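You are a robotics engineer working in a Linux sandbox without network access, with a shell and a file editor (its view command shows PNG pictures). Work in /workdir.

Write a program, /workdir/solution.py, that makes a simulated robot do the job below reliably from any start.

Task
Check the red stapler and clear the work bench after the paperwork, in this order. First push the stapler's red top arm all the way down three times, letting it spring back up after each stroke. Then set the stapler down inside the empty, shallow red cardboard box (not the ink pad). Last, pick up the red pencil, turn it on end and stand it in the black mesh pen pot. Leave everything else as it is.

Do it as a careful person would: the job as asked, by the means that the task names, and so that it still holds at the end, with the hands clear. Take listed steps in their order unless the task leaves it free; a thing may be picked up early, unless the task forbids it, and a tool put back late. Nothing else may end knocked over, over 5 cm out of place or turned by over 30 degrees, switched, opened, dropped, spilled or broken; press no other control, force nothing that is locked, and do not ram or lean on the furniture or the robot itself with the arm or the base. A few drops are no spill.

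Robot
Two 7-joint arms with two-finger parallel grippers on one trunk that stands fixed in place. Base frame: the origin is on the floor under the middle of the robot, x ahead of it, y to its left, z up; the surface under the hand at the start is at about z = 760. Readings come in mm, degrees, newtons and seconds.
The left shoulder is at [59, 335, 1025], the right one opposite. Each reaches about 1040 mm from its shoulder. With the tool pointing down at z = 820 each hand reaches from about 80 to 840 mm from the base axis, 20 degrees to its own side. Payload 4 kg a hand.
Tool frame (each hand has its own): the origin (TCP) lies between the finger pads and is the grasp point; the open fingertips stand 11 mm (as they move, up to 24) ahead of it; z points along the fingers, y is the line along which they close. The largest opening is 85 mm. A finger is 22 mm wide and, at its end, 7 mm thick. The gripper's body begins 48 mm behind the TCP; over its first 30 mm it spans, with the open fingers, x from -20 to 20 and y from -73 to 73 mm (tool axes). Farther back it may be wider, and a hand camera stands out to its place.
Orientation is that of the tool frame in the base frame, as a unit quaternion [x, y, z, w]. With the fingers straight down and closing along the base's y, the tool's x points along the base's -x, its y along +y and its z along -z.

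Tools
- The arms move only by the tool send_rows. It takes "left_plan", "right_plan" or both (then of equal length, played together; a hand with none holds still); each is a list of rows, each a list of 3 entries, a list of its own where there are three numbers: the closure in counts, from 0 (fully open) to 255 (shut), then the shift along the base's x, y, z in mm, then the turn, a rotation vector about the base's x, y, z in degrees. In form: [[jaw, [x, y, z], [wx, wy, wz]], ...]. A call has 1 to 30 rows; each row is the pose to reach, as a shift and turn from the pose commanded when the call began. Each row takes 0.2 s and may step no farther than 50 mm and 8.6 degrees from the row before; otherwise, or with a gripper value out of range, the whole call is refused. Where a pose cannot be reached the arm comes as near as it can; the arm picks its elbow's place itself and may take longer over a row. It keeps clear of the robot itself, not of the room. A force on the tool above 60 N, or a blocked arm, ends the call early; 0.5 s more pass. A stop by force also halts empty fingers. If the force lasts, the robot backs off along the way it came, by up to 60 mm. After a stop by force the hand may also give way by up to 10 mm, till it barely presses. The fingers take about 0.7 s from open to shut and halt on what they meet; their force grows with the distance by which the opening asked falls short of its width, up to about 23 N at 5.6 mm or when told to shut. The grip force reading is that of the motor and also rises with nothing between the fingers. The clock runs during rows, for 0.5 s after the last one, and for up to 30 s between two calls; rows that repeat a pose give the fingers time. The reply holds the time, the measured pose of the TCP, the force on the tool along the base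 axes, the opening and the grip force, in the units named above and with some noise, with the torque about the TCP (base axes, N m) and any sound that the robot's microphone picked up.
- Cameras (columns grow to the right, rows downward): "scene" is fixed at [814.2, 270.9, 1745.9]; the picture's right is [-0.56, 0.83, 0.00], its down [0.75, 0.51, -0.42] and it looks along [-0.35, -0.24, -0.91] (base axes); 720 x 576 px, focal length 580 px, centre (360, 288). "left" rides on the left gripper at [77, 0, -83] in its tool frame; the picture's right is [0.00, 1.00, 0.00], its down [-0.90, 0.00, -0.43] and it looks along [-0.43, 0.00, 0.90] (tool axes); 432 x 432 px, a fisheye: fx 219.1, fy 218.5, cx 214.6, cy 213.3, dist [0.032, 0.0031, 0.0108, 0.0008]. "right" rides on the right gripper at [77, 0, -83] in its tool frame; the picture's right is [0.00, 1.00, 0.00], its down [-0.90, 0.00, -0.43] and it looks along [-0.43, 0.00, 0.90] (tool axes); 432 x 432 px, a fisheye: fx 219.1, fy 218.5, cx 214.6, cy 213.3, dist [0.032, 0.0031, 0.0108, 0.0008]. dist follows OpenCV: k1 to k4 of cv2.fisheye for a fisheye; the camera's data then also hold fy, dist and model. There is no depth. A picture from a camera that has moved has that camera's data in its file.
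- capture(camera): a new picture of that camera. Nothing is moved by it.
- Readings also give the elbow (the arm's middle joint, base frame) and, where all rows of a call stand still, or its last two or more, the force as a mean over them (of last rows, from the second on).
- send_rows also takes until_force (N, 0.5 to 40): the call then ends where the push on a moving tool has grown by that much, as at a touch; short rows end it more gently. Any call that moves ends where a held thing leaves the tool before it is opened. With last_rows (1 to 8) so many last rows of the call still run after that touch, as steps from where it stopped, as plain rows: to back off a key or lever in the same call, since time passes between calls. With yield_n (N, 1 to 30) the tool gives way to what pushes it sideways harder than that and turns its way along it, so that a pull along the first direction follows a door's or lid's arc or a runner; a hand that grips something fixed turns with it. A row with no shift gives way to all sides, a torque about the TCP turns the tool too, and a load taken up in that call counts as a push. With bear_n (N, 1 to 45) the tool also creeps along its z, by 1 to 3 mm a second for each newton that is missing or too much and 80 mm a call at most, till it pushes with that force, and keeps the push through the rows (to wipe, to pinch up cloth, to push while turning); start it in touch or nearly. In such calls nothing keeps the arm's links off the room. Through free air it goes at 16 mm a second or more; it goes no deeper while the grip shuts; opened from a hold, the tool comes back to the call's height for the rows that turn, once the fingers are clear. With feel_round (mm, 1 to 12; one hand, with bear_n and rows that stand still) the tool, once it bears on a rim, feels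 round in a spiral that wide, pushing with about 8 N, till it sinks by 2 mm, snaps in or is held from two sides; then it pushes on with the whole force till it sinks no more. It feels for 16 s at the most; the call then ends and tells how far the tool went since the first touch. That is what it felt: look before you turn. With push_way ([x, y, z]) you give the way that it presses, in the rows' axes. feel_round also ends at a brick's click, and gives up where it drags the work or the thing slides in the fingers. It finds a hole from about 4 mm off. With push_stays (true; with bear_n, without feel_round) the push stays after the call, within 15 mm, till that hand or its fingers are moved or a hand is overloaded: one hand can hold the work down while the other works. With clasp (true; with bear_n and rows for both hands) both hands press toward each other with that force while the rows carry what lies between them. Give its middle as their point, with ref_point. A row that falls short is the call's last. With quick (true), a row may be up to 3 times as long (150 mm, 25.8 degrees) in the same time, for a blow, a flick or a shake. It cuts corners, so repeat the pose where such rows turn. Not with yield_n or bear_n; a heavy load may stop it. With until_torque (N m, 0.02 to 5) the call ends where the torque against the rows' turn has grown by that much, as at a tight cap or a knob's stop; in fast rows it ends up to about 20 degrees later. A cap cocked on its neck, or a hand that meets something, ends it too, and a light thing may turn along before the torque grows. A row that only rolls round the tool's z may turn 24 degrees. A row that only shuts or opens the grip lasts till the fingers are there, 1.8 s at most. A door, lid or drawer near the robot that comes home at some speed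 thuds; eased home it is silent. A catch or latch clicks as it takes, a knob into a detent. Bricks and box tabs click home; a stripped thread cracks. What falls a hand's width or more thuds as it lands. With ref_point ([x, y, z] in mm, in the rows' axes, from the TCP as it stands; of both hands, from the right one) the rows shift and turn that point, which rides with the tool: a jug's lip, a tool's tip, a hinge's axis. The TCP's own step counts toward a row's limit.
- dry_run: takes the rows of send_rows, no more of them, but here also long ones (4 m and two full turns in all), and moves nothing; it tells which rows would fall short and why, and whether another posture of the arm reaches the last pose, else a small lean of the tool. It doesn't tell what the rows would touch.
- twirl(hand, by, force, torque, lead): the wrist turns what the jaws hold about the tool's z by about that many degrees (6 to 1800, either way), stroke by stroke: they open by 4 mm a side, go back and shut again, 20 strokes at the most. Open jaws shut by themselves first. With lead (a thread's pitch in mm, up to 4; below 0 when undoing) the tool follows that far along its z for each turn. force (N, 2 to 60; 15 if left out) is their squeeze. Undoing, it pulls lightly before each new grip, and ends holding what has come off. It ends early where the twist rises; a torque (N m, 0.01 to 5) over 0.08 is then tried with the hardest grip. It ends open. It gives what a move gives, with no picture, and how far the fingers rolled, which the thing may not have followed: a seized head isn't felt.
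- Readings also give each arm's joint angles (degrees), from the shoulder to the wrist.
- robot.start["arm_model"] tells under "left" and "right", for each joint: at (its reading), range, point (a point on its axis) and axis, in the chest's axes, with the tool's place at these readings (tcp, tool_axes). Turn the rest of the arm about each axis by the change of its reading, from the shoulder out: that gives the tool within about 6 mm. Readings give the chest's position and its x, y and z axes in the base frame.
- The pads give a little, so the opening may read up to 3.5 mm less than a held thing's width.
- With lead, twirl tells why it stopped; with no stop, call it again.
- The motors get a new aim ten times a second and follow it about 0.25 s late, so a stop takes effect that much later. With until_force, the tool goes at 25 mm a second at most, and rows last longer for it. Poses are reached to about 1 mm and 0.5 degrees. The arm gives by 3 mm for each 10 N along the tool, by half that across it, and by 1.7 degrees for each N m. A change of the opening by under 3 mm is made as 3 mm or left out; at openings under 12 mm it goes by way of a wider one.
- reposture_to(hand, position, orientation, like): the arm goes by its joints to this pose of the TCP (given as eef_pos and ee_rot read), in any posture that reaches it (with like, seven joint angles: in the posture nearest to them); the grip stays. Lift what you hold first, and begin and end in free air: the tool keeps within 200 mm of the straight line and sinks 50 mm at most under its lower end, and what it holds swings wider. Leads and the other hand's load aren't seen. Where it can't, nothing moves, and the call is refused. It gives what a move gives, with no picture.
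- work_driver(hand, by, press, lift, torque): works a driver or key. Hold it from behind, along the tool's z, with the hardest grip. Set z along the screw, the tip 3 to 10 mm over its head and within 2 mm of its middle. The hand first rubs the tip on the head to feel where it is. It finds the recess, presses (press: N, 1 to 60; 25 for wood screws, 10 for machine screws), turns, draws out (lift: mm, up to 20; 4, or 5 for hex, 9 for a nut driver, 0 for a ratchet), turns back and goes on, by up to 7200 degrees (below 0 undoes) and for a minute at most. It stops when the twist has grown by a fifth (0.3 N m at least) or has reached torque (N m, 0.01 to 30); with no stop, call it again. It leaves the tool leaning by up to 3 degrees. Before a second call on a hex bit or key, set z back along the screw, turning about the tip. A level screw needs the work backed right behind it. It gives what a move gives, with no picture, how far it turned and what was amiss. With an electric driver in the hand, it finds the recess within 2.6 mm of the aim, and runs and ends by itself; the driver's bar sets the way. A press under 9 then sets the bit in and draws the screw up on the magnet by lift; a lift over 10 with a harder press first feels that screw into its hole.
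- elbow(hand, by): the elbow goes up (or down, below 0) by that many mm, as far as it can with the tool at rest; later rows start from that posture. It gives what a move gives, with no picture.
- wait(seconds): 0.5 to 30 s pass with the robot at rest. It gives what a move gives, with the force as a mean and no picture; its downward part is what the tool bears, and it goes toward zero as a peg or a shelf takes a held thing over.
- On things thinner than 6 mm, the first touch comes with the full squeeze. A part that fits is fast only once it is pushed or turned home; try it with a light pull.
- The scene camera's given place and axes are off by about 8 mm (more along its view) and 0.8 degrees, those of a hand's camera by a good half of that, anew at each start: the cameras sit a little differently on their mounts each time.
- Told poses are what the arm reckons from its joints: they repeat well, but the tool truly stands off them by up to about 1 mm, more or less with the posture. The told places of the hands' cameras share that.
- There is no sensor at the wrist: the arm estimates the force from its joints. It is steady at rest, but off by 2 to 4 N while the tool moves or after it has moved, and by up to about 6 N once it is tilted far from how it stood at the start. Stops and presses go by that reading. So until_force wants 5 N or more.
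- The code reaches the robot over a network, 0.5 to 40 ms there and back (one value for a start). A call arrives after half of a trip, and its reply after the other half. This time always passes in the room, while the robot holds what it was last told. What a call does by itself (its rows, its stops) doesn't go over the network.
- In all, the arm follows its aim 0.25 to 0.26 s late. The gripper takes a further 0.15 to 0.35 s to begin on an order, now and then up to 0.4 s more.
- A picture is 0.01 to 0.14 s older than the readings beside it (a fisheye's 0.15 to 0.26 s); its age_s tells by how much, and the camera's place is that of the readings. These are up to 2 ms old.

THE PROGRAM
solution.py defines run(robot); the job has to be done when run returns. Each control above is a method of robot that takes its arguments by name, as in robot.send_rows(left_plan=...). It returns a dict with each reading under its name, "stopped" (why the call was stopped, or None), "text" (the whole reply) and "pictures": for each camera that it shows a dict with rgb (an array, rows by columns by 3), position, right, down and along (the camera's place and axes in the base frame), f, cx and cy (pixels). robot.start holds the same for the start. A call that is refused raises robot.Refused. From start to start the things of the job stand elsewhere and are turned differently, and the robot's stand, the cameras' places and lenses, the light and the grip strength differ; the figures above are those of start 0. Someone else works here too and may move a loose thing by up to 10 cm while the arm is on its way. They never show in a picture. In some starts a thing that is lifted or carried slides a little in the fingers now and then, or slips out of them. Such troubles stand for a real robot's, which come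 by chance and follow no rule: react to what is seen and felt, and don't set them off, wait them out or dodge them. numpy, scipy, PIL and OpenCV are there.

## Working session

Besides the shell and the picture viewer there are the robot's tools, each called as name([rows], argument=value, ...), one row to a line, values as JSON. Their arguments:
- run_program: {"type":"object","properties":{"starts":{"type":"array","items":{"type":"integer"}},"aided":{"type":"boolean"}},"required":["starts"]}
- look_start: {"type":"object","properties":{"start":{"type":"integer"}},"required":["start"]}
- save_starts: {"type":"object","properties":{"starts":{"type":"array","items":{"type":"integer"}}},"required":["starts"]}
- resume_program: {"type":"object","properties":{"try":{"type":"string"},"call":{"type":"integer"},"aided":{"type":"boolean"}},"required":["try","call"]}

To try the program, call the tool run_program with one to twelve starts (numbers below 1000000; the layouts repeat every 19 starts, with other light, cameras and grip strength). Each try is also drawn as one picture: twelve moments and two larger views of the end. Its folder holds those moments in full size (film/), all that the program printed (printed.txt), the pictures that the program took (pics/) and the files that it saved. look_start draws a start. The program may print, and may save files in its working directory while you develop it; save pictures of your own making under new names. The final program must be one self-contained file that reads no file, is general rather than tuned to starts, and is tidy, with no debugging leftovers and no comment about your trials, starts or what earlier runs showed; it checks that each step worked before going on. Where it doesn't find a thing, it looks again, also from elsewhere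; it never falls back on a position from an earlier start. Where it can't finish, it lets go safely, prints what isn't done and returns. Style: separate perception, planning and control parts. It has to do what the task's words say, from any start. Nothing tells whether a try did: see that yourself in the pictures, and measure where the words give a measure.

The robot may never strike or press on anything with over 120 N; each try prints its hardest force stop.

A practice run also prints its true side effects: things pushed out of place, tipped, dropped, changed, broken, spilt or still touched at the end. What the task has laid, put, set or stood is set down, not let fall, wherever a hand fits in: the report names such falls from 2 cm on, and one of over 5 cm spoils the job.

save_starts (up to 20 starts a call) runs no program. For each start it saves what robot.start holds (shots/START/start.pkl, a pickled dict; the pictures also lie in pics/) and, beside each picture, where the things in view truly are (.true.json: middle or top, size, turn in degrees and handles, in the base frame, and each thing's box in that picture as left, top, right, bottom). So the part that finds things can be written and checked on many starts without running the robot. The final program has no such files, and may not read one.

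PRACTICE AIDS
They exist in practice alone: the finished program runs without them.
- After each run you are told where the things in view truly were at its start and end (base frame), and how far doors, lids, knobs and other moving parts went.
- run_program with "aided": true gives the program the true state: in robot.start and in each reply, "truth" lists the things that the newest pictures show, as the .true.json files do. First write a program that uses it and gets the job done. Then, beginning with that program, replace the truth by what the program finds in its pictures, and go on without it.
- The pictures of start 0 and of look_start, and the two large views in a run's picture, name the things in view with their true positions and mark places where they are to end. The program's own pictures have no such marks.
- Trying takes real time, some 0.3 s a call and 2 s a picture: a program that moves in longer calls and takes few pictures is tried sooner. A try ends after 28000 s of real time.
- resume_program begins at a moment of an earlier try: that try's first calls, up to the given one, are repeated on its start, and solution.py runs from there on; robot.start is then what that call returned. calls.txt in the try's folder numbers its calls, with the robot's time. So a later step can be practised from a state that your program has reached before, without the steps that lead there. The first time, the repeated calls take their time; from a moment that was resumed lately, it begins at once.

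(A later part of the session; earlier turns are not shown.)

View /workdir/runs/009_start10/film.png

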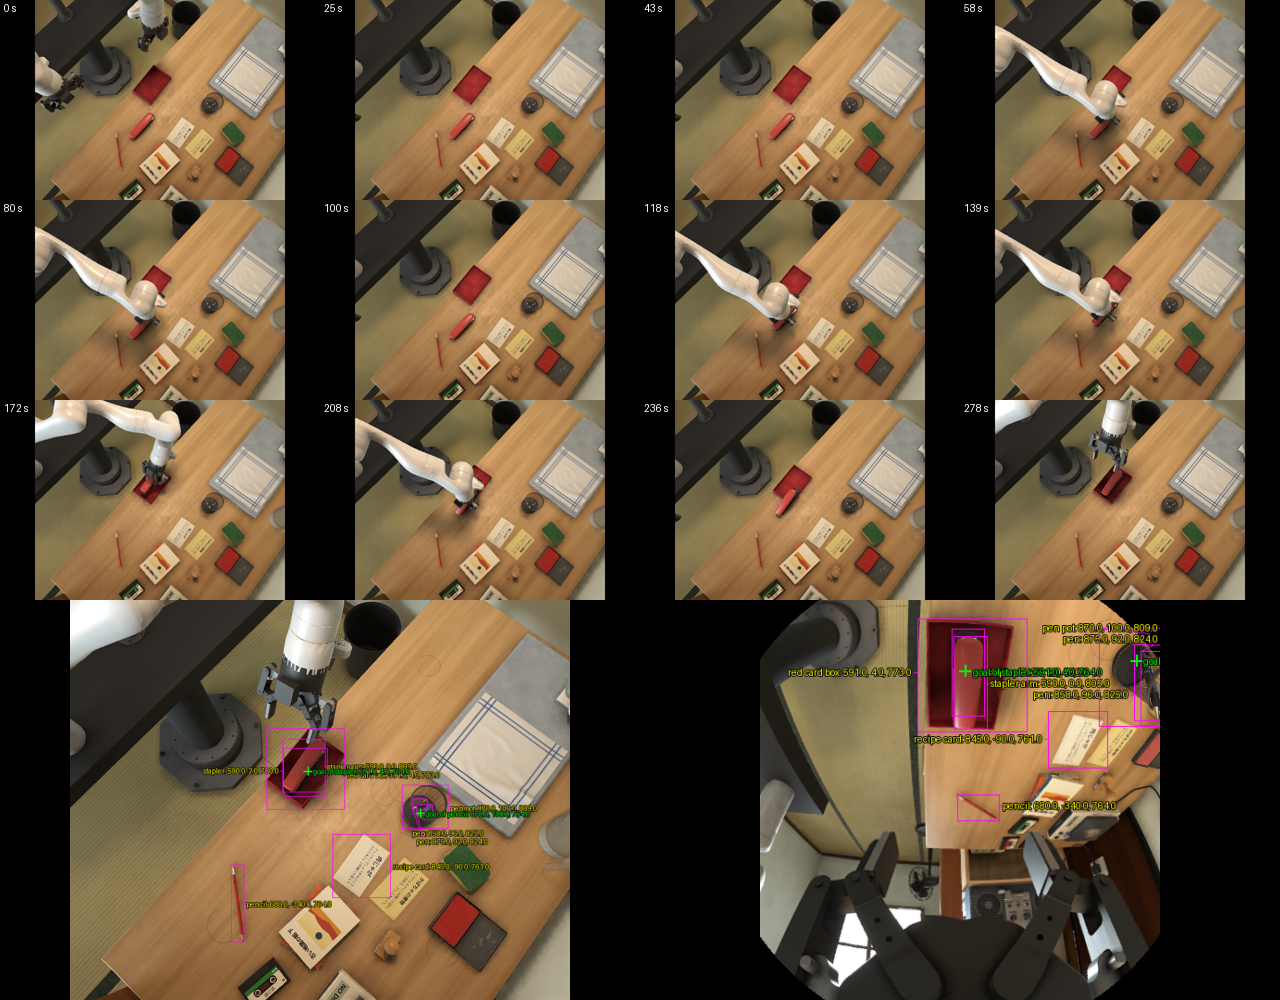

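```bash
cd /workdir && wc -l parts/* && cat parts/e_job.py
```

```text
  170 parts/a_geo.py
  182 parts/b1_view.py
  340 parts/b2_things.py
  343 parts/c_plan.py
  147 parts/d_ctrl.py
  294 parts/e_job.py
 1476 total


# ======================================================================================
# The job
# ======================================================================================

class Job:
    """Each step starts with the hands parked and raises a Setback where a check fails."""

    TRIES = 10
    STROKES = 3
    LEAST_STROKE, MOST_STROKE = 11.0, 22.0

    def __init__(self, robot):
        self.arms = Arms(robot)
        self.eyes = Eyes(robot, self.arms)
        self.planner = Planner(robot.start, self.arms, self.eyes.things)
        self.strokes = 0
        self.pencil_taken = False

    def run(self):
        steps = [("calibrate the cameras", self.calibrate_cameras),
                 ("press the stapler three times", self.press_stapler),
                 ("set the stapler in the box", self.box_stapler),
                 ("stand the pencil in the pot", self.pot_pencil)]
        while steps and self.attempt(*steps[0]):
            steps.pop(0)
        undone = [name for name, _ in steps]
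        if not self.attempt("clear the hands", self.clear_hands):
            undone.append("clear the hands")
        print("Not done: " + "; ".join(undone) + "." if undone else "The job is done.")

    def attempt(self, name, step):
        for _ in range(self.TRIES):
            try:
                self.clear_hands()
                step()
                return True
            except Setback as setback:
                print(f"Trying to {name}: {setback}.")
        return False

    # ---- Moving out of the way

    def clear_hands(self):
        """Put back what is held and park both hands."""
        for hand in sorted(HANDS, key=lambda hand: (self.arms.holds(hand), -self.arms.height(hand))):
            if self.arms.holds(hand):
                self.arms.retrace(hand)
                self.arms.feel_down(hand, BENCH_Z + 15)
                self.let_go(hand)
            self.park(hand)

    def let_go(self, hand):
        self.arms.set_jaws(hand, self.arms.opening(hand) + 22)

    def park(self, hand):
        goal = park_pose(hand)
        if self.arms.height(hand) < TRAVEL_Z - 15:
            self.arms.shift(hand, (TRAVEL_Z - self.arms.height(hand)) * UP)
        if self.arms.jaws[hand] < Arms.WIDEST:
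            self.arms.set_jaws(hand, Arms.WIDEST)
        if max(pose_gap(self.arms.pose(hand), goal)) > 5:
            plan = self.planner.reach(hand, goal)
            self.arms.drive(hand, plan.move if plan else [raised(self.arms.pose(hand), goal[2] - self.arms.height(hand))])
        if np.abs(self.arms.joints(hand) - PARK_JOINTS).max() > np.radians(25):
            self.arms.swing(hand, goal, PARK_JOINTS)

    # ---- Looking

    def look_around(self, hand):
        views = []
        for lookout in lookouts(hand):
            plan = self.planner.reach(hand, lookout)
            if plan:
                self.arms.drive(hand, plan.move)
                views.append(self.eyes.view(hand))
        self.park(hand)
        return views

    def calibrate_cameras(self):
        known = []
        for hand in HANDS:
            views = self.look_around(hand)
            require(len(views) > 1, f"the {hand} hand cannot get to its lookouts")
            require(self.eyes.calibrate(hand, views), f"the {hand} camera sees too few marks on the bench")
            known += views
        self.eyes.calibrate("scene", [self.eyes.view("scene")], known)

    def locate(self, *needed):
        """Find the things anew; for those that are needed the hands look round too. Gives the overview."""
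        overview = self.eyes.view("scene")
        missing = [kind for kind in self.eyes.scan([overview], THINGS) if kind in needed]
        if missing:
            missing = self.eyes.scan([view for hand in HANDS for view in self.look_around(hand)], missing)
        require(not missing, "cannot find the " + " and the ".join(kind.NAME for kind in missing))
        return overview

    def approach(self, kind, plan_for, hands=HANDS):
        """Bring a hand over a thing, till a plan made from a close look starts where the hand is."""
        trouble = f"the {kind.NAME} is out of reach"
        plan = require(plan_for(hands), trouble)
        for _ in range(4):
            self.arms.drive(plan.hand, plan.look)
            require(self.eyes.find_near(kind, self.eyes.view(plan.hand)), f"the {kind.NAME} is not under the hand")
            plan = require(plan_for([plan.hand]), trouble)
            if max(pose_gap(self.arms.pose(plan.hand), plan.look[-1])) < 14:
                return plan
        raise Setback(f"the {kind.NAME} does not stay in one place")

    def confirm(self, kind, hand, distance):
        require(self.eyes.unmoved(kind, self.eyes.view(hand), distance), f"the {kind.NAME} is not where it was")

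    # ---- Pressing the stapler

    def press_stapler(self):
        self.locate(Stapler, Pot)
        plan = self.approach(Stapler, self.planner.press)
        self.arms.set_jaws(plan.hand, 0)
        self.touch_stapler(plan)
        while self.strokes < self.STROKES:
            self.confirm(Stapler, plan.hand, 7)
            travel = self.arms.push_home(plan.hand, self.LEAST_STROKE)
            require(self.LEAST_STROKE < travel < self.MOST_STROKE, "the push was no full stroke of the stapler's arm")
            self.strokes += 1
            self.touch_stapler(plan)

    def touch_stapler(self, plan):
        """Feel that the arm stands at its full height."""
        top = plan.touch[-1][2]
        self.arms.drive(plan.hand, plan.ready)
        touched = self.arms.feel_down(plan.hand, top - 14, force=5.0)
        require(touched and abs(self.arms.height(plan.hand) - top) < 6, "the stapler's arm is not under the fingers")

    # ---- Boxing the stapler

    def box_stapler(self):
        overview = self.locate(Stapler, Box, Pot)
        spots = bare_spots(overview, relay_spots(self.eyes.things.get(Pencil)), 180, 100)
        relay = self.planner.relay(spots, self.box_floor())
        if relay:
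            hand, spot = relay
            self.move_stapler([hand], spot, lambda view: spot)
            self.clear_hands()
            self.locate(Stapler, Box)
        hand, stapler = self.move_stapler(HANDS, self.box_floor(), self.box_floor)

        view = self.eyes.view(hand)
        stapler = require(self.eyes.keep(Stapler, Stapler.fit(view, stapler)), "the stapler is not where it was set")
        view.hide(stapler.place(Stapler.BODY))
        self.box_floor(view)
        require(Box.contains(self.eyes.things[Box], stapler), "the stapler is not wholly in the box")

    def box_floor(self, view=None):
        """Where the stapler is to stand, by the view if one is given."""
        if view:
            require(self.eyes.follow(Box, view) or self.eyes.find_near(Box, view, least=0.35),
                    "the box is not under the hand")
        return Frame.level([*self.eyes.things[Box].position[:2], BENCH_Z + Box.FLOOR], self.eyes.things[Box].yaw)

    def move_stapler(self, hands, goal, goal_in):
        """Set the stapler on a goal, which goal_in finds again in a view. Gives the hand, which
        ends over the stapler, and where the stapler was left."""
        hand, held = self.pick_stapler(hands, goal)
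        for _ in range(10):
            plan = require(self.planner.carry_stapler(hand, held, goal), "there is no way for the stapler")
            aimed = max(pose_gap(self.arms.pose(hand), plan.carry[-1])) < 10
            arrived = self.arms.carry(hand, plan.carry)
            touched = aimed and arrived and self.arms.feel_down(hand, plan.place[-1][2] - 18)
            view, held = self.view_held_stapler(hand, held)
            if arrived:
                goal = goal_in(view)
            stapler = self.arms.frame(hand).carrying(held)
            if touched and abs(stapler.position[2] - goal.position[2]) < 9 and stapler.near(goal, 6, 5):
                self.let_go(hand)
                self.arms.shift(hand, 115 * UP, rest=2)
                return hand, stapler
        raise Setback("the stapler does not come to stand on its goal")

    def pick_stapler(self, hands, goal):
        """Gives the hand and the stapler's frame in it."""
        plan = self.approach(Stapler, lambda hands: self.planner.move_stapler(hands, goal), hands)
        hand, grip = plan.hand, plan.grip[-1]
        self.arms.set_jaws(hand, STAPLER_JAWS)
        self.arms.drive(hand, plan.ready)
        require(not self.arms.feel_down(hand, grip[2], force=8.0), "the fingers met something beside the stapler")
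        self.confirm(Stapler, hand, 7)
        self.arms.set_jaws(hand, 0)
        require(32 < self.arms.opening(hand) < 42, "the fingers do not have the stapler's width between them")
        self.arms.shift(hand, STAPLER_LIFT * UP, rest=2)
        return hand, self.view_held_stapler(hand, Frame.of_pose(grip).holding(self.eyes.things[Stapler]))[1]

    def view_held_stapler(self, hand, held):
        """A view with the stapler masked out, and the stapler's frame in the hand."""
        require(self.arms.opening(hand) > 32, "the stapler slipped out")
        view, tool = self.eyes.view(hand), self.arms.frame(hand)
        stapler = Stapler.fit_held(view, tool.carrying(held))
        require(stapler.score > Stapler.SURE, "the stapler does not sit right in the fingers")
        require(stapler.local(tool.position)[2] < 45, "the stapler has slid down in the fingers")
        self.arms.accept_grip(hand)
        view.hide(stapler.place(Stapler.BODY))
        return view, tool.holding(stapler)

    # ---- Potting the pencil

    def pot_pencil(self):
        self.locate(Pot)
        view, pot = self.look_into_pot()
        if self.pencil_taken and Pencil.standing_in(view, pot) > Pencil.SURE:
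            return
        gap = wrap(Pot.pens_bearing(view, pot) + 90, 180)    # of the two, the one away from the robot
        self.locate(Pencil)
        hand, held = self.pick_pencil(gap)
        plan = require(self.planner.carry_pencil(hand, held, gap), "there is no way for the pencil")
        self.arms.drive(hand, plan.carry, step=25, turn=6)
        watch = self.planner.watch_pot(other_hand(hand))
        if watch:
            self.arms.drive(watch.hand, watch.look)
        camera = watch.hand if watch else hand
        for turn in (0, 0, 35, -35, 180):
            held = self.aim_pencil(hand, held, gap + turn, camera)
            if self.lower_pencil(hand, held, camera):
                break
        else:
            raise Setback("the pencil does not get down to the pot's floor")

        self.let_go(hand)
        self.arms.shift(hand, -90 * self.arms.frame(hand).axes[:, 2], rest=2)
        self.clear_hands()
        require(Pencil.standing_in(*self.look_into_pot()) > Pencil.SURE, "the pencil is not seen in the pot")

    def look_into_pot(self):
        """A view from straight above, and the pot in it."""
        plan = require(self.planner.view_pot(), "the pen pot is out of reach")
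        self.arms.drive(plan.hand, plan.look)
        view = self.eyes.view(plan.hand)
        self.park(plan.hand)
        return view, self.find_pot(view)

    def find_pot(self, view):
        return require(self.eyes.follow(Pot, view) or self.eyes.find_near(Pot, view, least=0.6),
                       "the pen pot is not in view")

    def pick_pencil(self, gap):
        """Gives the hand and the pencil's frame in it."""
        plan = self.approach(Pencil, lambda hands: self.planner.move_pencil(hands, gap))
        hand, grip = plan.hand, plan.grip[-1]
        self.arms.set_jaws(hand, PENCIL_JAWS)
        self.arms.drive(hand, plan.ready)
        touched = self.arms.feel_down(hand, grip[2] - 12, force=5.0)
        require(touched and abs(self.arms.height(hand) - grip[2]) < 5, "the fingers do not get down beside the pencil")
        self.arms.shift(hand, 1.5 * UP)
        self.confirm(Pencil, hand, 10)
        self.arms.set_jaws(hand, 0)
        require(3 < self.arms.opening(hand) < 11, "the fingers do not have the pencil's width between them")
        self.pencil_taken = True
        self.arms.shift(hand, PENCIL_LIFT * UP)
        require(self.arms.holds(hand), "the pencil slipped out")
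        return hand, Frame.of_pose(grip).holding(self.eyes.things[Pencil]).moved((0, 0, 0, 90, 0, 0))

    def aim_pencil(self, hand, held, gap, camera):
        """Bring its foot over the gap in the pot. Gives its frame in the hand."""
        require(self.arms.holds(hand), "the pencil slipped out")
        view, tool = self.eyes.view(camera), self.arms.frame(hand)
        self.find_pot(view)
        if camera != hand:
            seen = Pencil.fit(view, tool.carrying(held), reach=20.0)
            held = tool.holding(seen) if seen.score > Pencil.SURE else held
        plan = require(self.planner.insert_pencil(hand, held, gap), "the pen pot is out of reach")
        self.arms.drive(hand, plan.carry, step=20, turn=5)
        return held

    def lower_pencil(self, hand, held, camera):
        """Gives whether its foot came to stand on the pot's floor; if not, it is raised again."""
        def foot():
            return self.arms.frame(hand).place(pencil_foot(held)[0]) - Pot.FLOOR * UP

        top = self.arms.height(hand)
        floor = top - (foot()[2] - BENCH_Z)
        for height in (60, -25):
            touched = self.arms.feel_down(hand, floor + height, force=5.0)
            require(self.arms.holds(hand), "the pencil slipped out")
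            pot = self.find_pot(self.eyes.view(camera))
            inside = np.hypot(*(foot() - pot.position)[:2]) < Pot.RADIUS - 4
            if inside and touched and self.arms.height(hand) < floor + 18:
                return True
            if touched or not inside:
                break
        self.arms.shift(hand, (top - self.arms.height(hand)) * UP, rest=2)
        return False


def run(robot):
    Job(robot).run()
```

```bash
cd /workdir && cat parts/c_plan.py
```

```text
# ======================================================================================
# Planning
# ======================================================================================

TRAVEL_Z = 950.0
PARK_JOINTS = np.radians([-10.0, 6.0, 0.0, 98.0, 0.0, 76.0, 100.0])
STAPLER_LIFT, PENCIL_LIFT, OVER_POT = 38.0, 45.0, 165.0
STAPLER_JAWS, PENCIL_JAWS = 62.0, 32.0
PRESS_SPOT = np.array([45.0, 0.0, 59.0])      # on the stapler
PINCH_SPOT = np.array([58.0, 0.0, 0.0])       # on the pencil
PINCH_POINT = np.array([6.0, 0.0, 21.0])      # between the fingertips
# Things as blocks: half length, half width, rounding of the corners, height.
BULK = {Stapler: (75, 19, 0, 62), Box: (85, 56, 0, Box.HEIGHT), Pot: (0, 0, 52, Pot.PENS_HEIGHT)}


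def clearance(kind, frame, points):
    half_length, half_width, rounding, height = BULK[kind]
    local = frame.local(points)
    beside = np.linalg.norm(np.maximum(np.abs(local[..., :2]) - (half_length, half_width), 0), axis=-1)
    return np.maximum(beside - rounding, local[..., 2] - height)


class Kinematics:
    """One arm's chain, worked out for many postures at once."""

    def __init__(self, start, hand):
        model = start["arm_model"][hand]
        chest, origin = np.array(start["chest axes"]), np.array(start["chest position"])
        self.zero = np.radians(model["at"])
        self.limits = np.radians(model["range"])
        self.points = np.array(model["point"]) @ chest + origin
        self.axes = np.array(model["axis"]) @ chest
        self.axes /= np.linalg.norm(self.axes, axis=1, keepdims=True)
        self.tcp = np.array(model["tcp"]) @ chest + origin
        self.tool = (np.array(model["tool_axes"]) @ chest).T
        self.shoulder = self.points[1]

    def forward(self, joints):
        """TCP, tool axes, and each joint's point and axis."""
        turn = np.tile(np.eye(3), (len(joints), 1, 1))
        shift = np.zeros((len(joints), 3))
        points, axes = [], []
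        for i, (point, axis) in enumerate(zip(self.points, self.axes)):
            points.append(turn @ point + shift)
            axes.append(turn @ axis)
            angle = (joints[:, i] - self.zero[i])[:, None, None]
            cross = np.cross(np.eye(3), axis)
            turn = turn @ (np.eye(3) + np.sin(angle) * cross + (1 - np.cos(angle)) * cross @ cross)
            shift = points[-1] - turn @ point
        return turn @ self.tcp + shift, turn @ self.tool, np.stack(points, 1), np.stack(axes, 1)

    def follow(self, joints, position, rotation):
        """Least joint motion to a nearby pose, as the arm itself moves. Also gives what is
        left of the way and the joints' points."""
        for _ in range(3):
            tcp, tool, points, axes = self.forward(joints)
            swing = np.cross(tool, rotation, axis=1).sum(axis=2) / 2
            error = np.hstack([(position - tcp) / 300, swing])
            columns = np.concatenate([np.cross(axes, tcp[:, None] - points) / 300, axes], axis=2)
            normal = columns.transpose(0, 2, 1) @ columns + 1e-3 * np.eye(6)
            joints = joints + (columns @ np.linalg.solve(normal, error[..., None]))[..., 0]
        return joints, 300 * np.linalg.norm(error, axis=1), points

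    def skeleton(self, joints):
        """Points along the arm from the elbow to the TCP."""
        tcp, _, points, _ = self.forward(joints)
        elbow, wrist = points[:, 3], points[:, 5]
        return np.stack([a + (b - a) * t for a, b in ((elbow, wrist), (wrist, tcp))
                         for t in (0.0, 0.25, 0.5, 0.75, 1.0)], axis=1)


class Rehearsal:
    """Plays routes on an arm's model. The riders are points that go with the tool. They and the
    hand keep off the obstacles, but for a route's last leg, which leads to the work."""

    # Least and comfortable distance to: joint ends, full stretch, the other arm, things, the room.
    LEAST = np.array([6.0, 15.0, 165.0, 8.0, 0.0])
    COMFORT = np.array([25.0, 30.0, 60.0, 15.0, 40.0])
    CLUTTER_HEIGHT, ELBOW_HEIGHT, SIDE_LIMIT = 30.0, 250.0, 580.0

    def __init__(self, chain, neighbour, obstacles, riders):
        self.chain, self.neighbour, self.obstacles = chain, neighbour, obstacles
        self.outline = np.vstack([HAND_OUTLINE, riders])

    def best(self, joints, routes, costs):
        """The index, poses and cost of the cheapest route, tried with the wrist going either way round."""
        origins = np.arange(len(routes))
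        for leg in range(1, routes.shape[1]):
            turn = wrap(routes[:, leg, 3] - routes[:, leg - 1, 3])
            routes[:, leg, 3] = routes[:, leg - 1, 3] + turn
            other_way = routes.copy()
            other_way[:, leg, 3] -= 360 * np.sign(turn)
            worth = (np.abs(turn) > 15) & (np.abs(other_way[:, leg, 3] - routes[:, 0, 3]) < 350)
            routes, origins = np.concatenate([routes, other_way[worth]]), np.concatenate([origins, origins[worth]])
        totals = costs[origins] + self.play(joints, routes)
        best = totals.argmin()
        return origins[best], routes[best], totals[best]

    def play(self, joints, routes):
        """Cost of each route: infinite where it cannot be driven, low where it is easy."""
        joints = np.tile(joints, (len(routes), 1))
        alive = np.arange(len(routes))
        effort, strain = np.zeros(len(routes)), np.zeros(len(routes))
        totals = np.full(len(routes), np.inf)
        allowed = None
        for leg in range(1, routes.shape[1]):
            ways = routes[:, leg] - routes[:, leg - 1]
            obstacles = self.obstacles if leg < routes.shape[1] - 1 else {}
            for share in np.linspace(0, 1, 1 + max(row_count(way, 40.0, 8.0) for way in ways[alive])):
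                poses = routes[alive, leg - 1] + share * ways[alive]
                rotation = tool_axes(poses[:, 3], poses[:, 4])
                moved, error, points = self.chain.follow(joints[alive], poses[:, :3], rotation)
                travel = np.degrees(np.abs(moved - joints[alive])).max(axis=1)
                joints[alive] = moved
                outline = self.outline @ rotation.transpose(0, 2, 1) + poses[:, None, :3]
                spare = self.distances(moved, points, outline, obstacles) - self.LEAST
                if allowed is None:
                    allowed = np.minimum(spare[0] - 1.0, 0.0)    # a tight start may be left
                effort[alive] += travel / 200
                strain[alive] = np.maximum(strain[alive], (np.maximum(1 - spare / self.COMFORT, 0) ** 2).sum(axis=1))
                alive = alive[(spare >= allowed).all(axis=1) & (error < 3.0) & (travel < 30.0)]
                if not len(alive):
                    return totals
        totals[alive] = effort[alive] + 3 * strain[alive]
        return totals

    def distances(self, joints, points, outline, obstacles):
        to_ends = np.minimum(joints - self.chain.limits[:, 0], self.chain.limits[:, 1] - joints)
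        to_arm = np.linalg.norm(self.chain.skeleton(joints)[:, :, None] - self.neighbour, axis=3)
        to_things = outline[:, :len(HAND_OUTLINE), 2].min(axis=1) - BENCH_Z - self.CLUTTER_HEIGHT
        for kind, frame in obstacles.items():
            to_things = np.minimum(to_things, clearance(kind, frame, outline).min(axis=1))
        to_room = np.minimum(self.SIDE_LIMIT - np.abs(points[:, 3:, 1]).max(axis=1),
                             points[:, 3, 2] - BENCH_Z - self.ELBOW_HEIGHT)
        return np.stack([np.degrees(to_ends).min(axis=1), np.degrees(joints[:, 3]),
                         to_arm.min(axis=(1, 2)), to_things, to_room], axis=1)


def way(here, goal):
    """Poses that lead an empty hand to a goal; a far one is reached by way of the travel height."""
    height = TRAVEL_Z if pose_gap(here, goal)[0] > 60 else 0.0
    return [raised(pose, max(0.0, height - pose[2])) for pose in (here, goal)] + [goal]


def park_pose(hand):
    return pose_of((400.0, 400.0 * SIDE[hand], 1060.0), -90.0 * SIDE[hand])


def lookouts(hand):
    """Poses from which a hand's camera sees the bench from different sides."""
    side = SIDE[hand]
    return [pose_with(np.array([x, side * y, z]), CAMERA_IN_TOOL, side * yaw, tilt)
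            for x, y, z, yaw, tilt in ((690, 210, 1050, -90, 15), (590, -20, 1045, -10, 25), (680, 130, 1050, 60, 8))]


def relay_spots(pencil):
    """Places between the arms where the stapler might change hands, the best first."""
    spots = [Frame.level(point, yaw) for point in lattice(range(500, 690, 30), range(-150, 151, 25), (BENCH_Z,))
             for yaw in (0, 45, 90, 135)]
    if pencil:
        spots = [spot for spot in spots if clearance(Stapler, spot, pencil.place(Pencil.BODY)).min() > 25]
    return sorted(spots, key=lambda spot: np.hypot(spot.position[0] - 580, spot.position[1]))


def setting_pose(held, goal):
    """The pose that sets a held thing level on a goal."""
    tilt = tilt_for(held.axes[:, 2])
    return pose_with(goal.position, held.position, goal.yaw - bearing(tool_axes(0.0, tilt) @ held.axes[:, 0]), tilt)


def pencil_foot(held):
    """The held pencil's free end and the direction from there to the grip, in the tool frame."""
    along = held.axes[:, 0]
    if along[0] < 0:
        return held.position + (Pencil.HALF + Pencil.POINT) * along, -along
    return held.position - Pencil.HALF * along, along


class Planner:
    """Lays out the ways of doing a move and picks the best that an arm can drive. A way is a cost
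    and named stages, each a list of poses. A plan has these stages, its hand and its cost."""

    def __init__(self, start, arms, things):
        self.chains = {hand: Kinematics(start, hand) for hand in HANDS}
        self.arms, self.things = arms, things

    def choose(self, hands, ways_of, avoid=(Pot,), riders=FINGER_OUTLINE):
        """The cheapest plan for one of the hands, or None."""
        obstacles = {kind: self.things[kind] for kind in avoid if kind in self.things}
        plans = []
        for hand in hands:
            here, other = self.arms.pose(hand), other_hand(hand)
            costs, ways = zip(*ways_of(hand, here))
            routes = np.array([np.vstack([here, *stages.values()]) for stages in ways])
            neighbour = self.chains[other].skeleton(self.arms.joints(other)[None])[0]
            rehearsal = Rehearsal(self.chains[hand], neighbour, obstacles, riders)
            index, route, cost = rehearsal.best(self.arms.joints(hand), routes, np.array(costs, float))
            if np.isfinite(cost):
                parts = np.split(route[1:], np.cumsum([len(poses) for poses in ways[index].values()]))
                plans.append(SimpleNamespace(hand=hand, cost=cost, **dict(zip(ways[index], parts))))
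        return min(plans, key=lambda plan: plan.cost, default=None)

    def reach(self, hand, goal):
        return self.choose([hand], lambda _, here: [(0, dict(move=way(here, goal)))], BULK)

    def outward(self, hand, frame):
        return bearing(frame.position - self.chains[hand].shoulder)

    def press(self, hands):
        """Shut fingers on the nose of the stapler's arm."""
        stapler = self.things[Stapler]

        def ways(_, here):
            for turn, tilt in itertools.product((0, 180, 90, -90), (0, 20)):
                fingertip = np.array([-tilt / 2, 0.0, finger_reach(0)])
                touch = pose_with(stapler.place(PRESS_SPOT), fingertip, stapler.yaw + turn, tilt)
                look = pose_of(stapler.position + 140 * UP, *touch[3:])
                yield tilt / 20 + turn % 180 / 180, dict(
                    look=way(here, look), ready=[raised(touch, 20)], touch=[touch], push=[raised(touch, -35)])

        return self.choose(hands, ways)

    def move_stapler(self, hands, goal, stapler=None):
        """Grip the stapler across its middle and set it on the goal, either way round."""
        stapler = stapler or self.things[Stapler]

        def ways(_, here):
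            for turn, tilt, goal_turn in itertools.product((0, 180), (0, 15, 25), (0, 180)):
                grip = pose_of(stapler.place((25 + 0.1 * tilt) * UP), stapler.yaw + turn, tilt)
                place = setting_pose(Frame.of_pose(grip).holding(stapler), goal.turned(goal_turn))
                yield tilt / 25, dict(
                    look=way(here, raised(grip, 115)), ready=[raised(grip, 68)], grip=[grip],
                    lift=[raised(grip, STAPLER_LIFT)], carry=[raised(place, STAPLER_LIFT)], place=[place])

        return self.choose(hands, ways)

    def relay(self, spots, goal):
        """The hand and the spot by which the stapler gets within the other hand's reach; None where
        one hand can take it all the way with ease."""
        direct = self.move_stapler(HANDS, goal)
        if direct and direct.cost < 3:
            return None
        relays = []
        for spot, hand in itertools.product(spots, HANDS):
            second = self.move_stapler([other_hand(hand)], goal, spot)
            first = second and self.move_stapler([hand], spot)
            if first:
                relays.append((first.cost + second.cost, hand, spot))
            if len(relays) == 5:
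                break
        return min(relays, key=lambda relay: relay[0])[1:] if relays else None

    def carry_stapler(self, hand, held, goal):
        """Low over the bench, or else over the pot."""
        def over(frame):
            return setting_pose(held, Frame.level([*frame.position[:2], BENCH_Z + STAPLER_LIFT], frame.yaw))

        def ways(_, here):
            first = over(Frame.of_pose(here).carrying(held))
            for turn, climb in itertools.product((0, 180), (0, 115)):
                last = over(goal.turned(turn))
                yield climb / 20, dict(carry=[raised(first, climb), raised(last, climb), last],
                                       place=[setting_pose(held, goal.turned(turn))])

        return self.choose([hand], ways, riders=held.place(Stapler.BODY))

    def view_pot(self):
        """A hand's camera straight over the pot."""
        pot = self.things[Pot]

        def ways(hand, here):
            for turn, tilt in itertools.product((0, -30, 30), (25, 40, 55)):
                look = pose_with(pot.position + 345 * UP, CAMERA_IN_TOOL, self.outward(hand, pot) + turn, tilt)
                yield abs(tilt - 35) / 40, dict(look=way(here, look))

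        return self.choose(HANDS, ways)

    def watch_pot(self, hand):
        """A hand's camera beside the pot, square to the hand that holds the pencil."""
        pot, holder_yaw = self.things[Pot], self.arms.pose(other_hand(hand))[3]

        def ways(_, here):
            stances = ((270, 180, 80, 0.0), (310, 0, -30, 0.5))    # facing the pot, or looking back at it
            for side, skew, (distance, turn, tilt, cost) in itertools.product((-90, 90), (0, -20, 20, -35, 35), stances):
                away = holder_yaw + side + skew
                look = pose_with(pot.position + distance * heading(away) + 280 * UP, CAMERA_IN_TOOL, away + turn, tilt)
                yield cost + abs(skew) / 30, dict(look=way(here, look))

        return self.choose([hand], ways)

    def move_pencil(self, hands, gap):
        """Pinch the pencil near one end, leaning over its length, and stand it on the other."""
        pencil = self.things[Pencil]

        def ways(hand, here):
            for turn, liking in ((180, 0.0), (0, 0.7)):    # on its point it stays more upright
                end = pencil.turned(turn)
                grip = pose_with(end.place(PINCH_SPOT), PINCH_POINT, end.yaw, -15.0)
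                lift = raised(grip, PENCIL_LIFT)
                picking = dict(look=way(here, pose_of(pencil.position + 130 * UP, end.yaw)),
                               ready=[raised(grip, 70)], grip=[grip], lift=[lift])
                for cost, stages in self.pencil_ways(hand, lift, Frame.of_pose(grip).holding(pencil), gap):
                    yield liking + cost, {**picking, **stages}

        return self.choose(hands, ways, (Pot, Stapler), np.vstack(gripper_parts(PENCIL_JAWS)))

    def carry_pencil(self, hand, held, gap):
        return self.choose([hand], lambda _, here: self.pencil_ways(hand, here, held, gap), BULK,
                           held.place(Pencil.BODY))

    def pencil_ways(self, hand, lifted, held, gap):
        """Turn it on end with its foot low, raise it in front of the pot and bring it over."""
        def with_foot_at(pose, height):
            return raised(pose, BENCH_Z + height - Frame.of_pose(pose).place(foot)[2])

        pot, foot = self.things[Pot], pencil_foot(held)[0]
        shoulder = self.chains[hand].shoulder
        drawn_in = shoulder + (lifted[:3] - shoulder) * min(1.0, 620 / np.hypot(*(lifted[:3] - shoulder)[:2]))
        for swing, height in itertools.product((0, -15, 15), (PENCIL_LIFT, 85.0, OVER_POT)):
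            yaw = self.outward(hand, pot) + swing
            place = self.standing_pose(held, yaw, gap)
            swung = pose_of(drawn_in, yaw, 10.0)
            upright = pose_with(pot.position - 130 * heading(yaw), foot, yaw, place[4])
            low = [with_foot_at(pose, height) for pose in (lifted, swung, (swung + upright) / 2, upright)]
            yield max(0.0, abs(wrap(yaw - gap)) - 20) / 30 + abs(swing) / 60 + height / 60, dict(
                carry=low + [with_foot_at(upright, OVER_POT), with_foot_at(place, OVER_POT)], place=[place])

    def standing_pose(self, held, yaw, gap):
        """The pencil's foot in the gap beside the pens, its top leaning away from the hand, towards the rim."""
        foot, upward = pencil_foot(held)
        spot = self.things[Pot].position + 23 * heading(gap + np.clip(wrap(yaw - gap), -20, 20)) + Pot.FLOOR * UP
        return pose_with(spot, foot, yaw, tilt_for(upward) - 6)

    def insert_pencil(self, hand, held, gap):
        def ways(_, here):
            for swing in (0, -12, 12):
                place = self.standing_pose(held, here[3] + swing, gap)
                over = raised(place, OVER_POT - Pot.FLOOR)
                yield abs(swing) / 8, dict(carry=[raised(here, max(0.0, over[2] - here[2])), over], place=[place])

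        return self.choose([hand], ways, ())
```

```bash
cd /workdir && cat parts/a_geo.py parts/d_ctrl.py
```

```text
"""Test the stapler with three strokes, set it in the card box, stand the pencil in the pen pot.

The file has five parts: geometry, perception (pictures to places), planning (places to
routes), control (routes to motion) and the job, which joins them and checks every step.
Lengths are in mm, angles in degrees, forces in newtons, places in the robot's base frame.
"""
import itertools
from dataclasses import dataclass, replace
from types import SimpleNamespace

import cv2
import numpy as np
from scipy import optimize
from scipy.spatial.transform import Rotation

# ======================================================================================
# Geometry
# ======================================================================================

BENCH_Z = 760.0
WORK_AREA = ((400.0, -560.0), (1000.0, 560.0))
UP = np.array([0.0, 0.0, 1.0])
HANDS = ("left", "right")
SIDE = {"left": 1.0, "right": -1.0}
CAMERA_IN_TOOL = np.array([77.0, 0.0, -83.0])


def other_hand(hand):
    return HANDS[1 - HANDS.index(hand)]


def heading(yaw):
    """Level unit vector(s) for an angle from the base's x."""
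    a = np.radians(yaw)
    return np.stack([np.cos(a), np.sin(a), np.zeros_like(a)], axis=-1)


def bearing(vector):
    return float(np.degrees(np.arctan2(vector[1], vector[0])))


def wrap(angle, period=360.0):
    return (angle + period / 2) % period - period / 2


def ramp(values, low, high):
    return np.clip((values - low) / (high - low), 0.0, 1.0)


def lattice(xs, ys, zs):
    return np.array(list(itertools.product(xs, ys, zs)), float)


def tool_axes(yaw, tilt):
    """Tool axes as columns. At tilt 0 the fingers point down and the camera's side faces
    yaw; a positive tilt swings the fingers towards that side. The jaws close level."""
    ahead = heading(yaw)
    c, s = np.cos(np.radians(tilt))[..., None], np.sin(np.radians(tilt))[..., None]
    x, z = c * ahead + s * UP, s * ahead - c * UP
    return np.stack([x, np.cross(z, x), z], axis=-1)


def tilt_for(upward):
    """The tilt at which a direction riding with the tool points up."""
    return float(np.degrees(np.arctan2(upward[0], -upward[2])))


def pose_of(position, yaw, tilt=0.0):
    """A hand's pose is the array [x, y, z, yaw, tilt]."""
    return np.array([*position, yaw, tilt], float)


def pose_with(point, in_tool, yaw, tilt=0.0):
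    """The pose that puts a point riding with the tool at a point of the base frame."""
    return pose_of(point - tool_axes(yaw, tilt) @ in_tool, yaw, tilt)


def raised(pose, by):
    return pose + np.array([0.0, 0.0, by, 0.0, 0.0])


def pose_gap(first, second):
    """Level distance and angle between two poses."""
    way = second - first
    return float(np.hypot(*way[:2])), float(np.hypot(wrap(way[3]), way[4]))


def row_count(way, step, turn):
    return int(max(1, np.ceil(np.linalg.norm(way[:3]) / step), np.ceil(np.hypot(*way[3:]) / turn)))


@dataclass(frozen=True)
class Frame:
    """An origin with axes as columns. For a thing seen, the score tells how well the picture agrees."""
    position: np.ndarray
    axes: np.ndarray
    score: float = 0.0

    @classmethod
    def level(cls, position, yaw):
        return cls(np.array(position, float), np.stack([heading(yaw), heading(yaw + 90), UP], axis=1))

    @classmethod
    def of_pose(cls, pose):
        return cls(pose[:3], tool_axes(pose[3], pose[4]))

    @property
    def yaw(self):
        return bearing(self.axes[:, 0])

    def place(self, points):
        return points @ self.axes.T + self.position

    def local(self, points):
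        return (points - self.position) @ self.axes

    def holding(self, other):
        """The other frame as it is seen from this one."""
        return replace(other, position=self.local(other.position), axes=self.axes.T @ other.axes)

    def carrying(self, held):
        """The inverse of holding."""
        return replace(held, position=self.place(held.position), axes=self.axes @ held.axes)

    def moved(self, step):
        """Shifted along and turned about its own axes."""
        step = np.array(step, float)
        turn = Rotation.from_rotvec(step[3:], degrees=True).as_matrix()
        return replace(self, position=self.place(step[:3]), axes=self.axes @ turn)

    def turned(self, angle):
        return self.moved((0, 0, 0, 0, 0, angle))

    def distance(self, other):
        return float(np.linalg.norm((self.position - other.position)[:2]))

    def near(self, other, distance, angle):
        """Whether it lies about where the other does, either way round."""
        return self.distance(other) <= distance and abs(wrap(self.yaw - other.yaw, 180)) <= angle


# Outline of a hand in its tool frame, without the fingers.
HAND_OUTLINE = np.vstack([
    lattice((-20, 20), (-73, -36, 0, 36, 73), (-48, -78)),     # palm and knuckles
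    lattice((-38, 38), (-38, 0, 38), (-85, -130)),             # body
    lattice((-66,), (-18, 18), (-85, -135)),                   # block opposite the camera
    lattice((60, 95), (-20, 20), (-80, -110)),                 # camera
    lattice((92,), (-50, 0, 50), (-145, -180)),                # housing above the camera
    lattice((-48, 48), (-48, 48), (-200, -260, -330)),         # wrist
])
FINGER_OUTLINE = lattice((-11, 11), (-45, 0, 45), (18,))


def finger_reach(opening):
    """How far the fingertips stand ahead of the TCP."""
    return 24.0 - 13.0 * (opening / 85.0) ** 2.3


def gripper_parts(opening):
    """Convex pieces of a gripper in its tool frame."""
    tip, gap = finger_reach(opening), opening / 2
    parts = [np.vstack([lattice((-20, 20), (-36, 36), (-50,)), lattice((-38, 38), (-40, 40), (-85,))])]
    for side in (-1, 1):
        pad = lattice((-11, 11), (gap, gap + 9), (tip - 2, tip - 40))
        inner = np.vstack([lattice((-19, 19), (gap + 2, gap + 22), (tip - 40,)),
                           lattice((-19, 19), (7, 22), (-80,))])
        outer = np.vstack([lattice((-14, 14), (gap + 8, gap + 28), (tip - 42,)),
                           lattice((-14, 14), (30, 72), (-62, -90))])
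        parts += [part * [1, side, 1] for part in (pad, inner, outer)]
    return parts


# ======================================================================================
# Control
# ======================================================================================

class Setback(Exception):
    """Something did not go as meant."""


def require(result, trouble):
    if not result:
        raise Setback(trouble)
    return result


class Arms:
    """Drives the hands and keeps the newest readings."""

    WIDEST = 85.0

    def __init__(self, robot):
        self.robot = robot
        self.reply = robot.start
        self.jaws = {hand: self.WIDEST for hand in HANDS}
        self.yaws = {hand: 0.0 for hand in HANDS}
        self.grips = dict(self.jaws)
        self.trails = {hand: [] for hand in HANDS}

    def frame(self, hand):
        return Frame(np.array(self.reply[hand + "_eef_pos"], float),
                     Rotation.from_quat(self.reply[hand + "_ee_rot"]).as_matrix())

    def pose(self, hand):
        """The yaw counts on through whole turns."""
        frame = self.frame(hand)
        self.yaws[hand] += wrap(bearing(frame.axes[:, 1]) + 90 - self.yaws[hand])
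        return pose_of(frame.position, self.yaws[hand], tilt_for(frame.axes[2]))

    def height(self, hand):
        return self.reply[hand + "_eef_pos"][2]

    def joints(self, hand):
        return np.radians(self.reply[hand + "_joint angles"])

    def opening(self, hand):
        return self.reply[hand + "_opening"]

    def upward_force(self, hand):
        return self.reply[hand + "_wrist_force"][2]

    def holds(self, hand):
        return self.jaws[hand] == 0 and self.opening(hand) > 3

    def keeps_grip(self, hand):
        return abs(self.opening(hand) - self.grips[hand]) < 1.2

    def accept_grip(self, hand):
        """From here on the fingers should stay as they stand now."""
        self.grips[hand] = self.opening(hand)

    def send(self, hand, shifts, turns, **options):
        """Gives whether the move ended at a touch that was asked for."""
        closure = round(255 * (1 - self.jaws[hand] / self.WIDEST))
        rows = [[closure, shift.tolist(), turn.tolist()] for shift, turn in zip(shifts, turns)]
        try:
            self.reply = self.robot.send_rows(**{hand + "_plan": rows}, **options)
        except self.robot.Refused as refusal:
            raise Setback(f"a move was refused: {refusal}") from refusal
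        stopped = self.reply["stopped"]
        if stopped and "as was asked" not in stopped:
            self.reply = self.robot.wait(seconds=0.5)
            raise Setback(stopped)
        return bool(stopped)

    def calls(self, hand, route, step, turn, rows):
        """A route cut into calls of so many rows at most. It ends at rest."""
        poses = [self.pose(hand)]
        for goal in route:
            if np.abs(goal - poses[-1]).max() > 0.1:
                poses += list(np.linspace(poses[-1], goal, 1 + row_count(goal - poses[-1], step, turn))[1:])
        poses = np.array(poses[1:] + 2 * poses[-1:])
        return np.array_split(poses, int(np.ceil(len(poses) / rows)))

    def play(self, hand, poses):
        frame = self.frame(hand)
        turns = Rotation.from_matrix(tool_axes(poses[:, 3], poses[:, 4]) @ frame.axes.T)
        self.trails[hand].append(self.pose(hand))
        self.send(hand, poses[:, :3] - frame.position, turns.as_rotvec(degrees=True))
        self.trails[hand] += list(poses[:-1])
        require(np.abs(self.pose(hand) - poses[-1]).max() < 10, f"the {hand} arm fell short")

    def drive(self, hand, route, step=40.0, turn=8.0):
        for poses in self.calls(hand, route, step, turn, 20):
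            self.play(hand, poses)

    def carry(self, hand, route):
        """Drive in short calls, so that a thing which sinks in the fingers is not dragged far.
        Gives whether the fingers kept their grip to the end."""
        for poses in self.calls(hand, route, 16.0, 7.0, 2):
            if not self.keeps_grip(hand):
                break
            self.play(hand, poses)
        return self.keeps_grip(hand)

    def shift(self, hand, by, rest=0, **options):
        """Move the commanded pose by a vector, whatever the tool bears on."""
        count = int(max(1, np.ceil(np.linalg.norm(by) / 15)))
        shifts = np.outer(np.minimum(np.arange(1, count + rest + 1) / count, 1), by)
        return self.send(hand, shifts, np.zeros_like(shifts), **options)

    def feel_down(self, hand, lowest, force=6.0):
        """Sink slowly to a height. Gives whether the tool touched something on the way."""
        return self.shift(hand, (lowest - self.height(hand)) * UP, until_force=force)

    def set_jaws(self, hand, opening):
        self.jaws[hand] = min(opening, self.WIDEST)
        self.trails[hand] = []
        self.shift(hand, np.zeros(3), rest=1)
        self.accept_grip(hand)

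    def push_home(self, hand, least_travel, most_force=50.0):
        """Push down step by step till the tool sinks no more, then let go. Gives the travel."""
        top, asked, step = self.height(hand), 0.0, 14.0
        while asked < 40 and self.upward_force(hand) < most_force:
            before = self.height(hand)
            self.shift(hand, -step * UP, rest=2)
            asked, step = asked + step, 4.0
            if before - self.height(hand) < 0.6 and top - self.height(hand) > least_travel:
                break
        travel = top - self.height(hand)
        self.shift(hand, (asked + 10) * UP)
        return travel

    def retrace(self, hand):
        """Go back along the poses driven since the jaws were set last, while they keep their grip."""
        self.carry(hand, self.trails[hand][::-1])

    def swing(self, hand, pose, joints):
        """Go to a pose by the joints, ending in the posture nearest to those given."""
        orientation = Rotation.from_matrix(tool_axes(pose[3], pose[4])).as_quat()
        try:
            self.reply = self.robot.reposture_to(hand=hand, position=pose[:3].tolist(),
                                                 orientation=orientation.tolist(), like=np.degrees(joints).tolist())
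        except self.robot.Refused as refusal:
            raise Setback(f"a change of posture was refused: {refusal}") from refusal
        require(not self.reply["stopped"], self.reply["stopped"])
```

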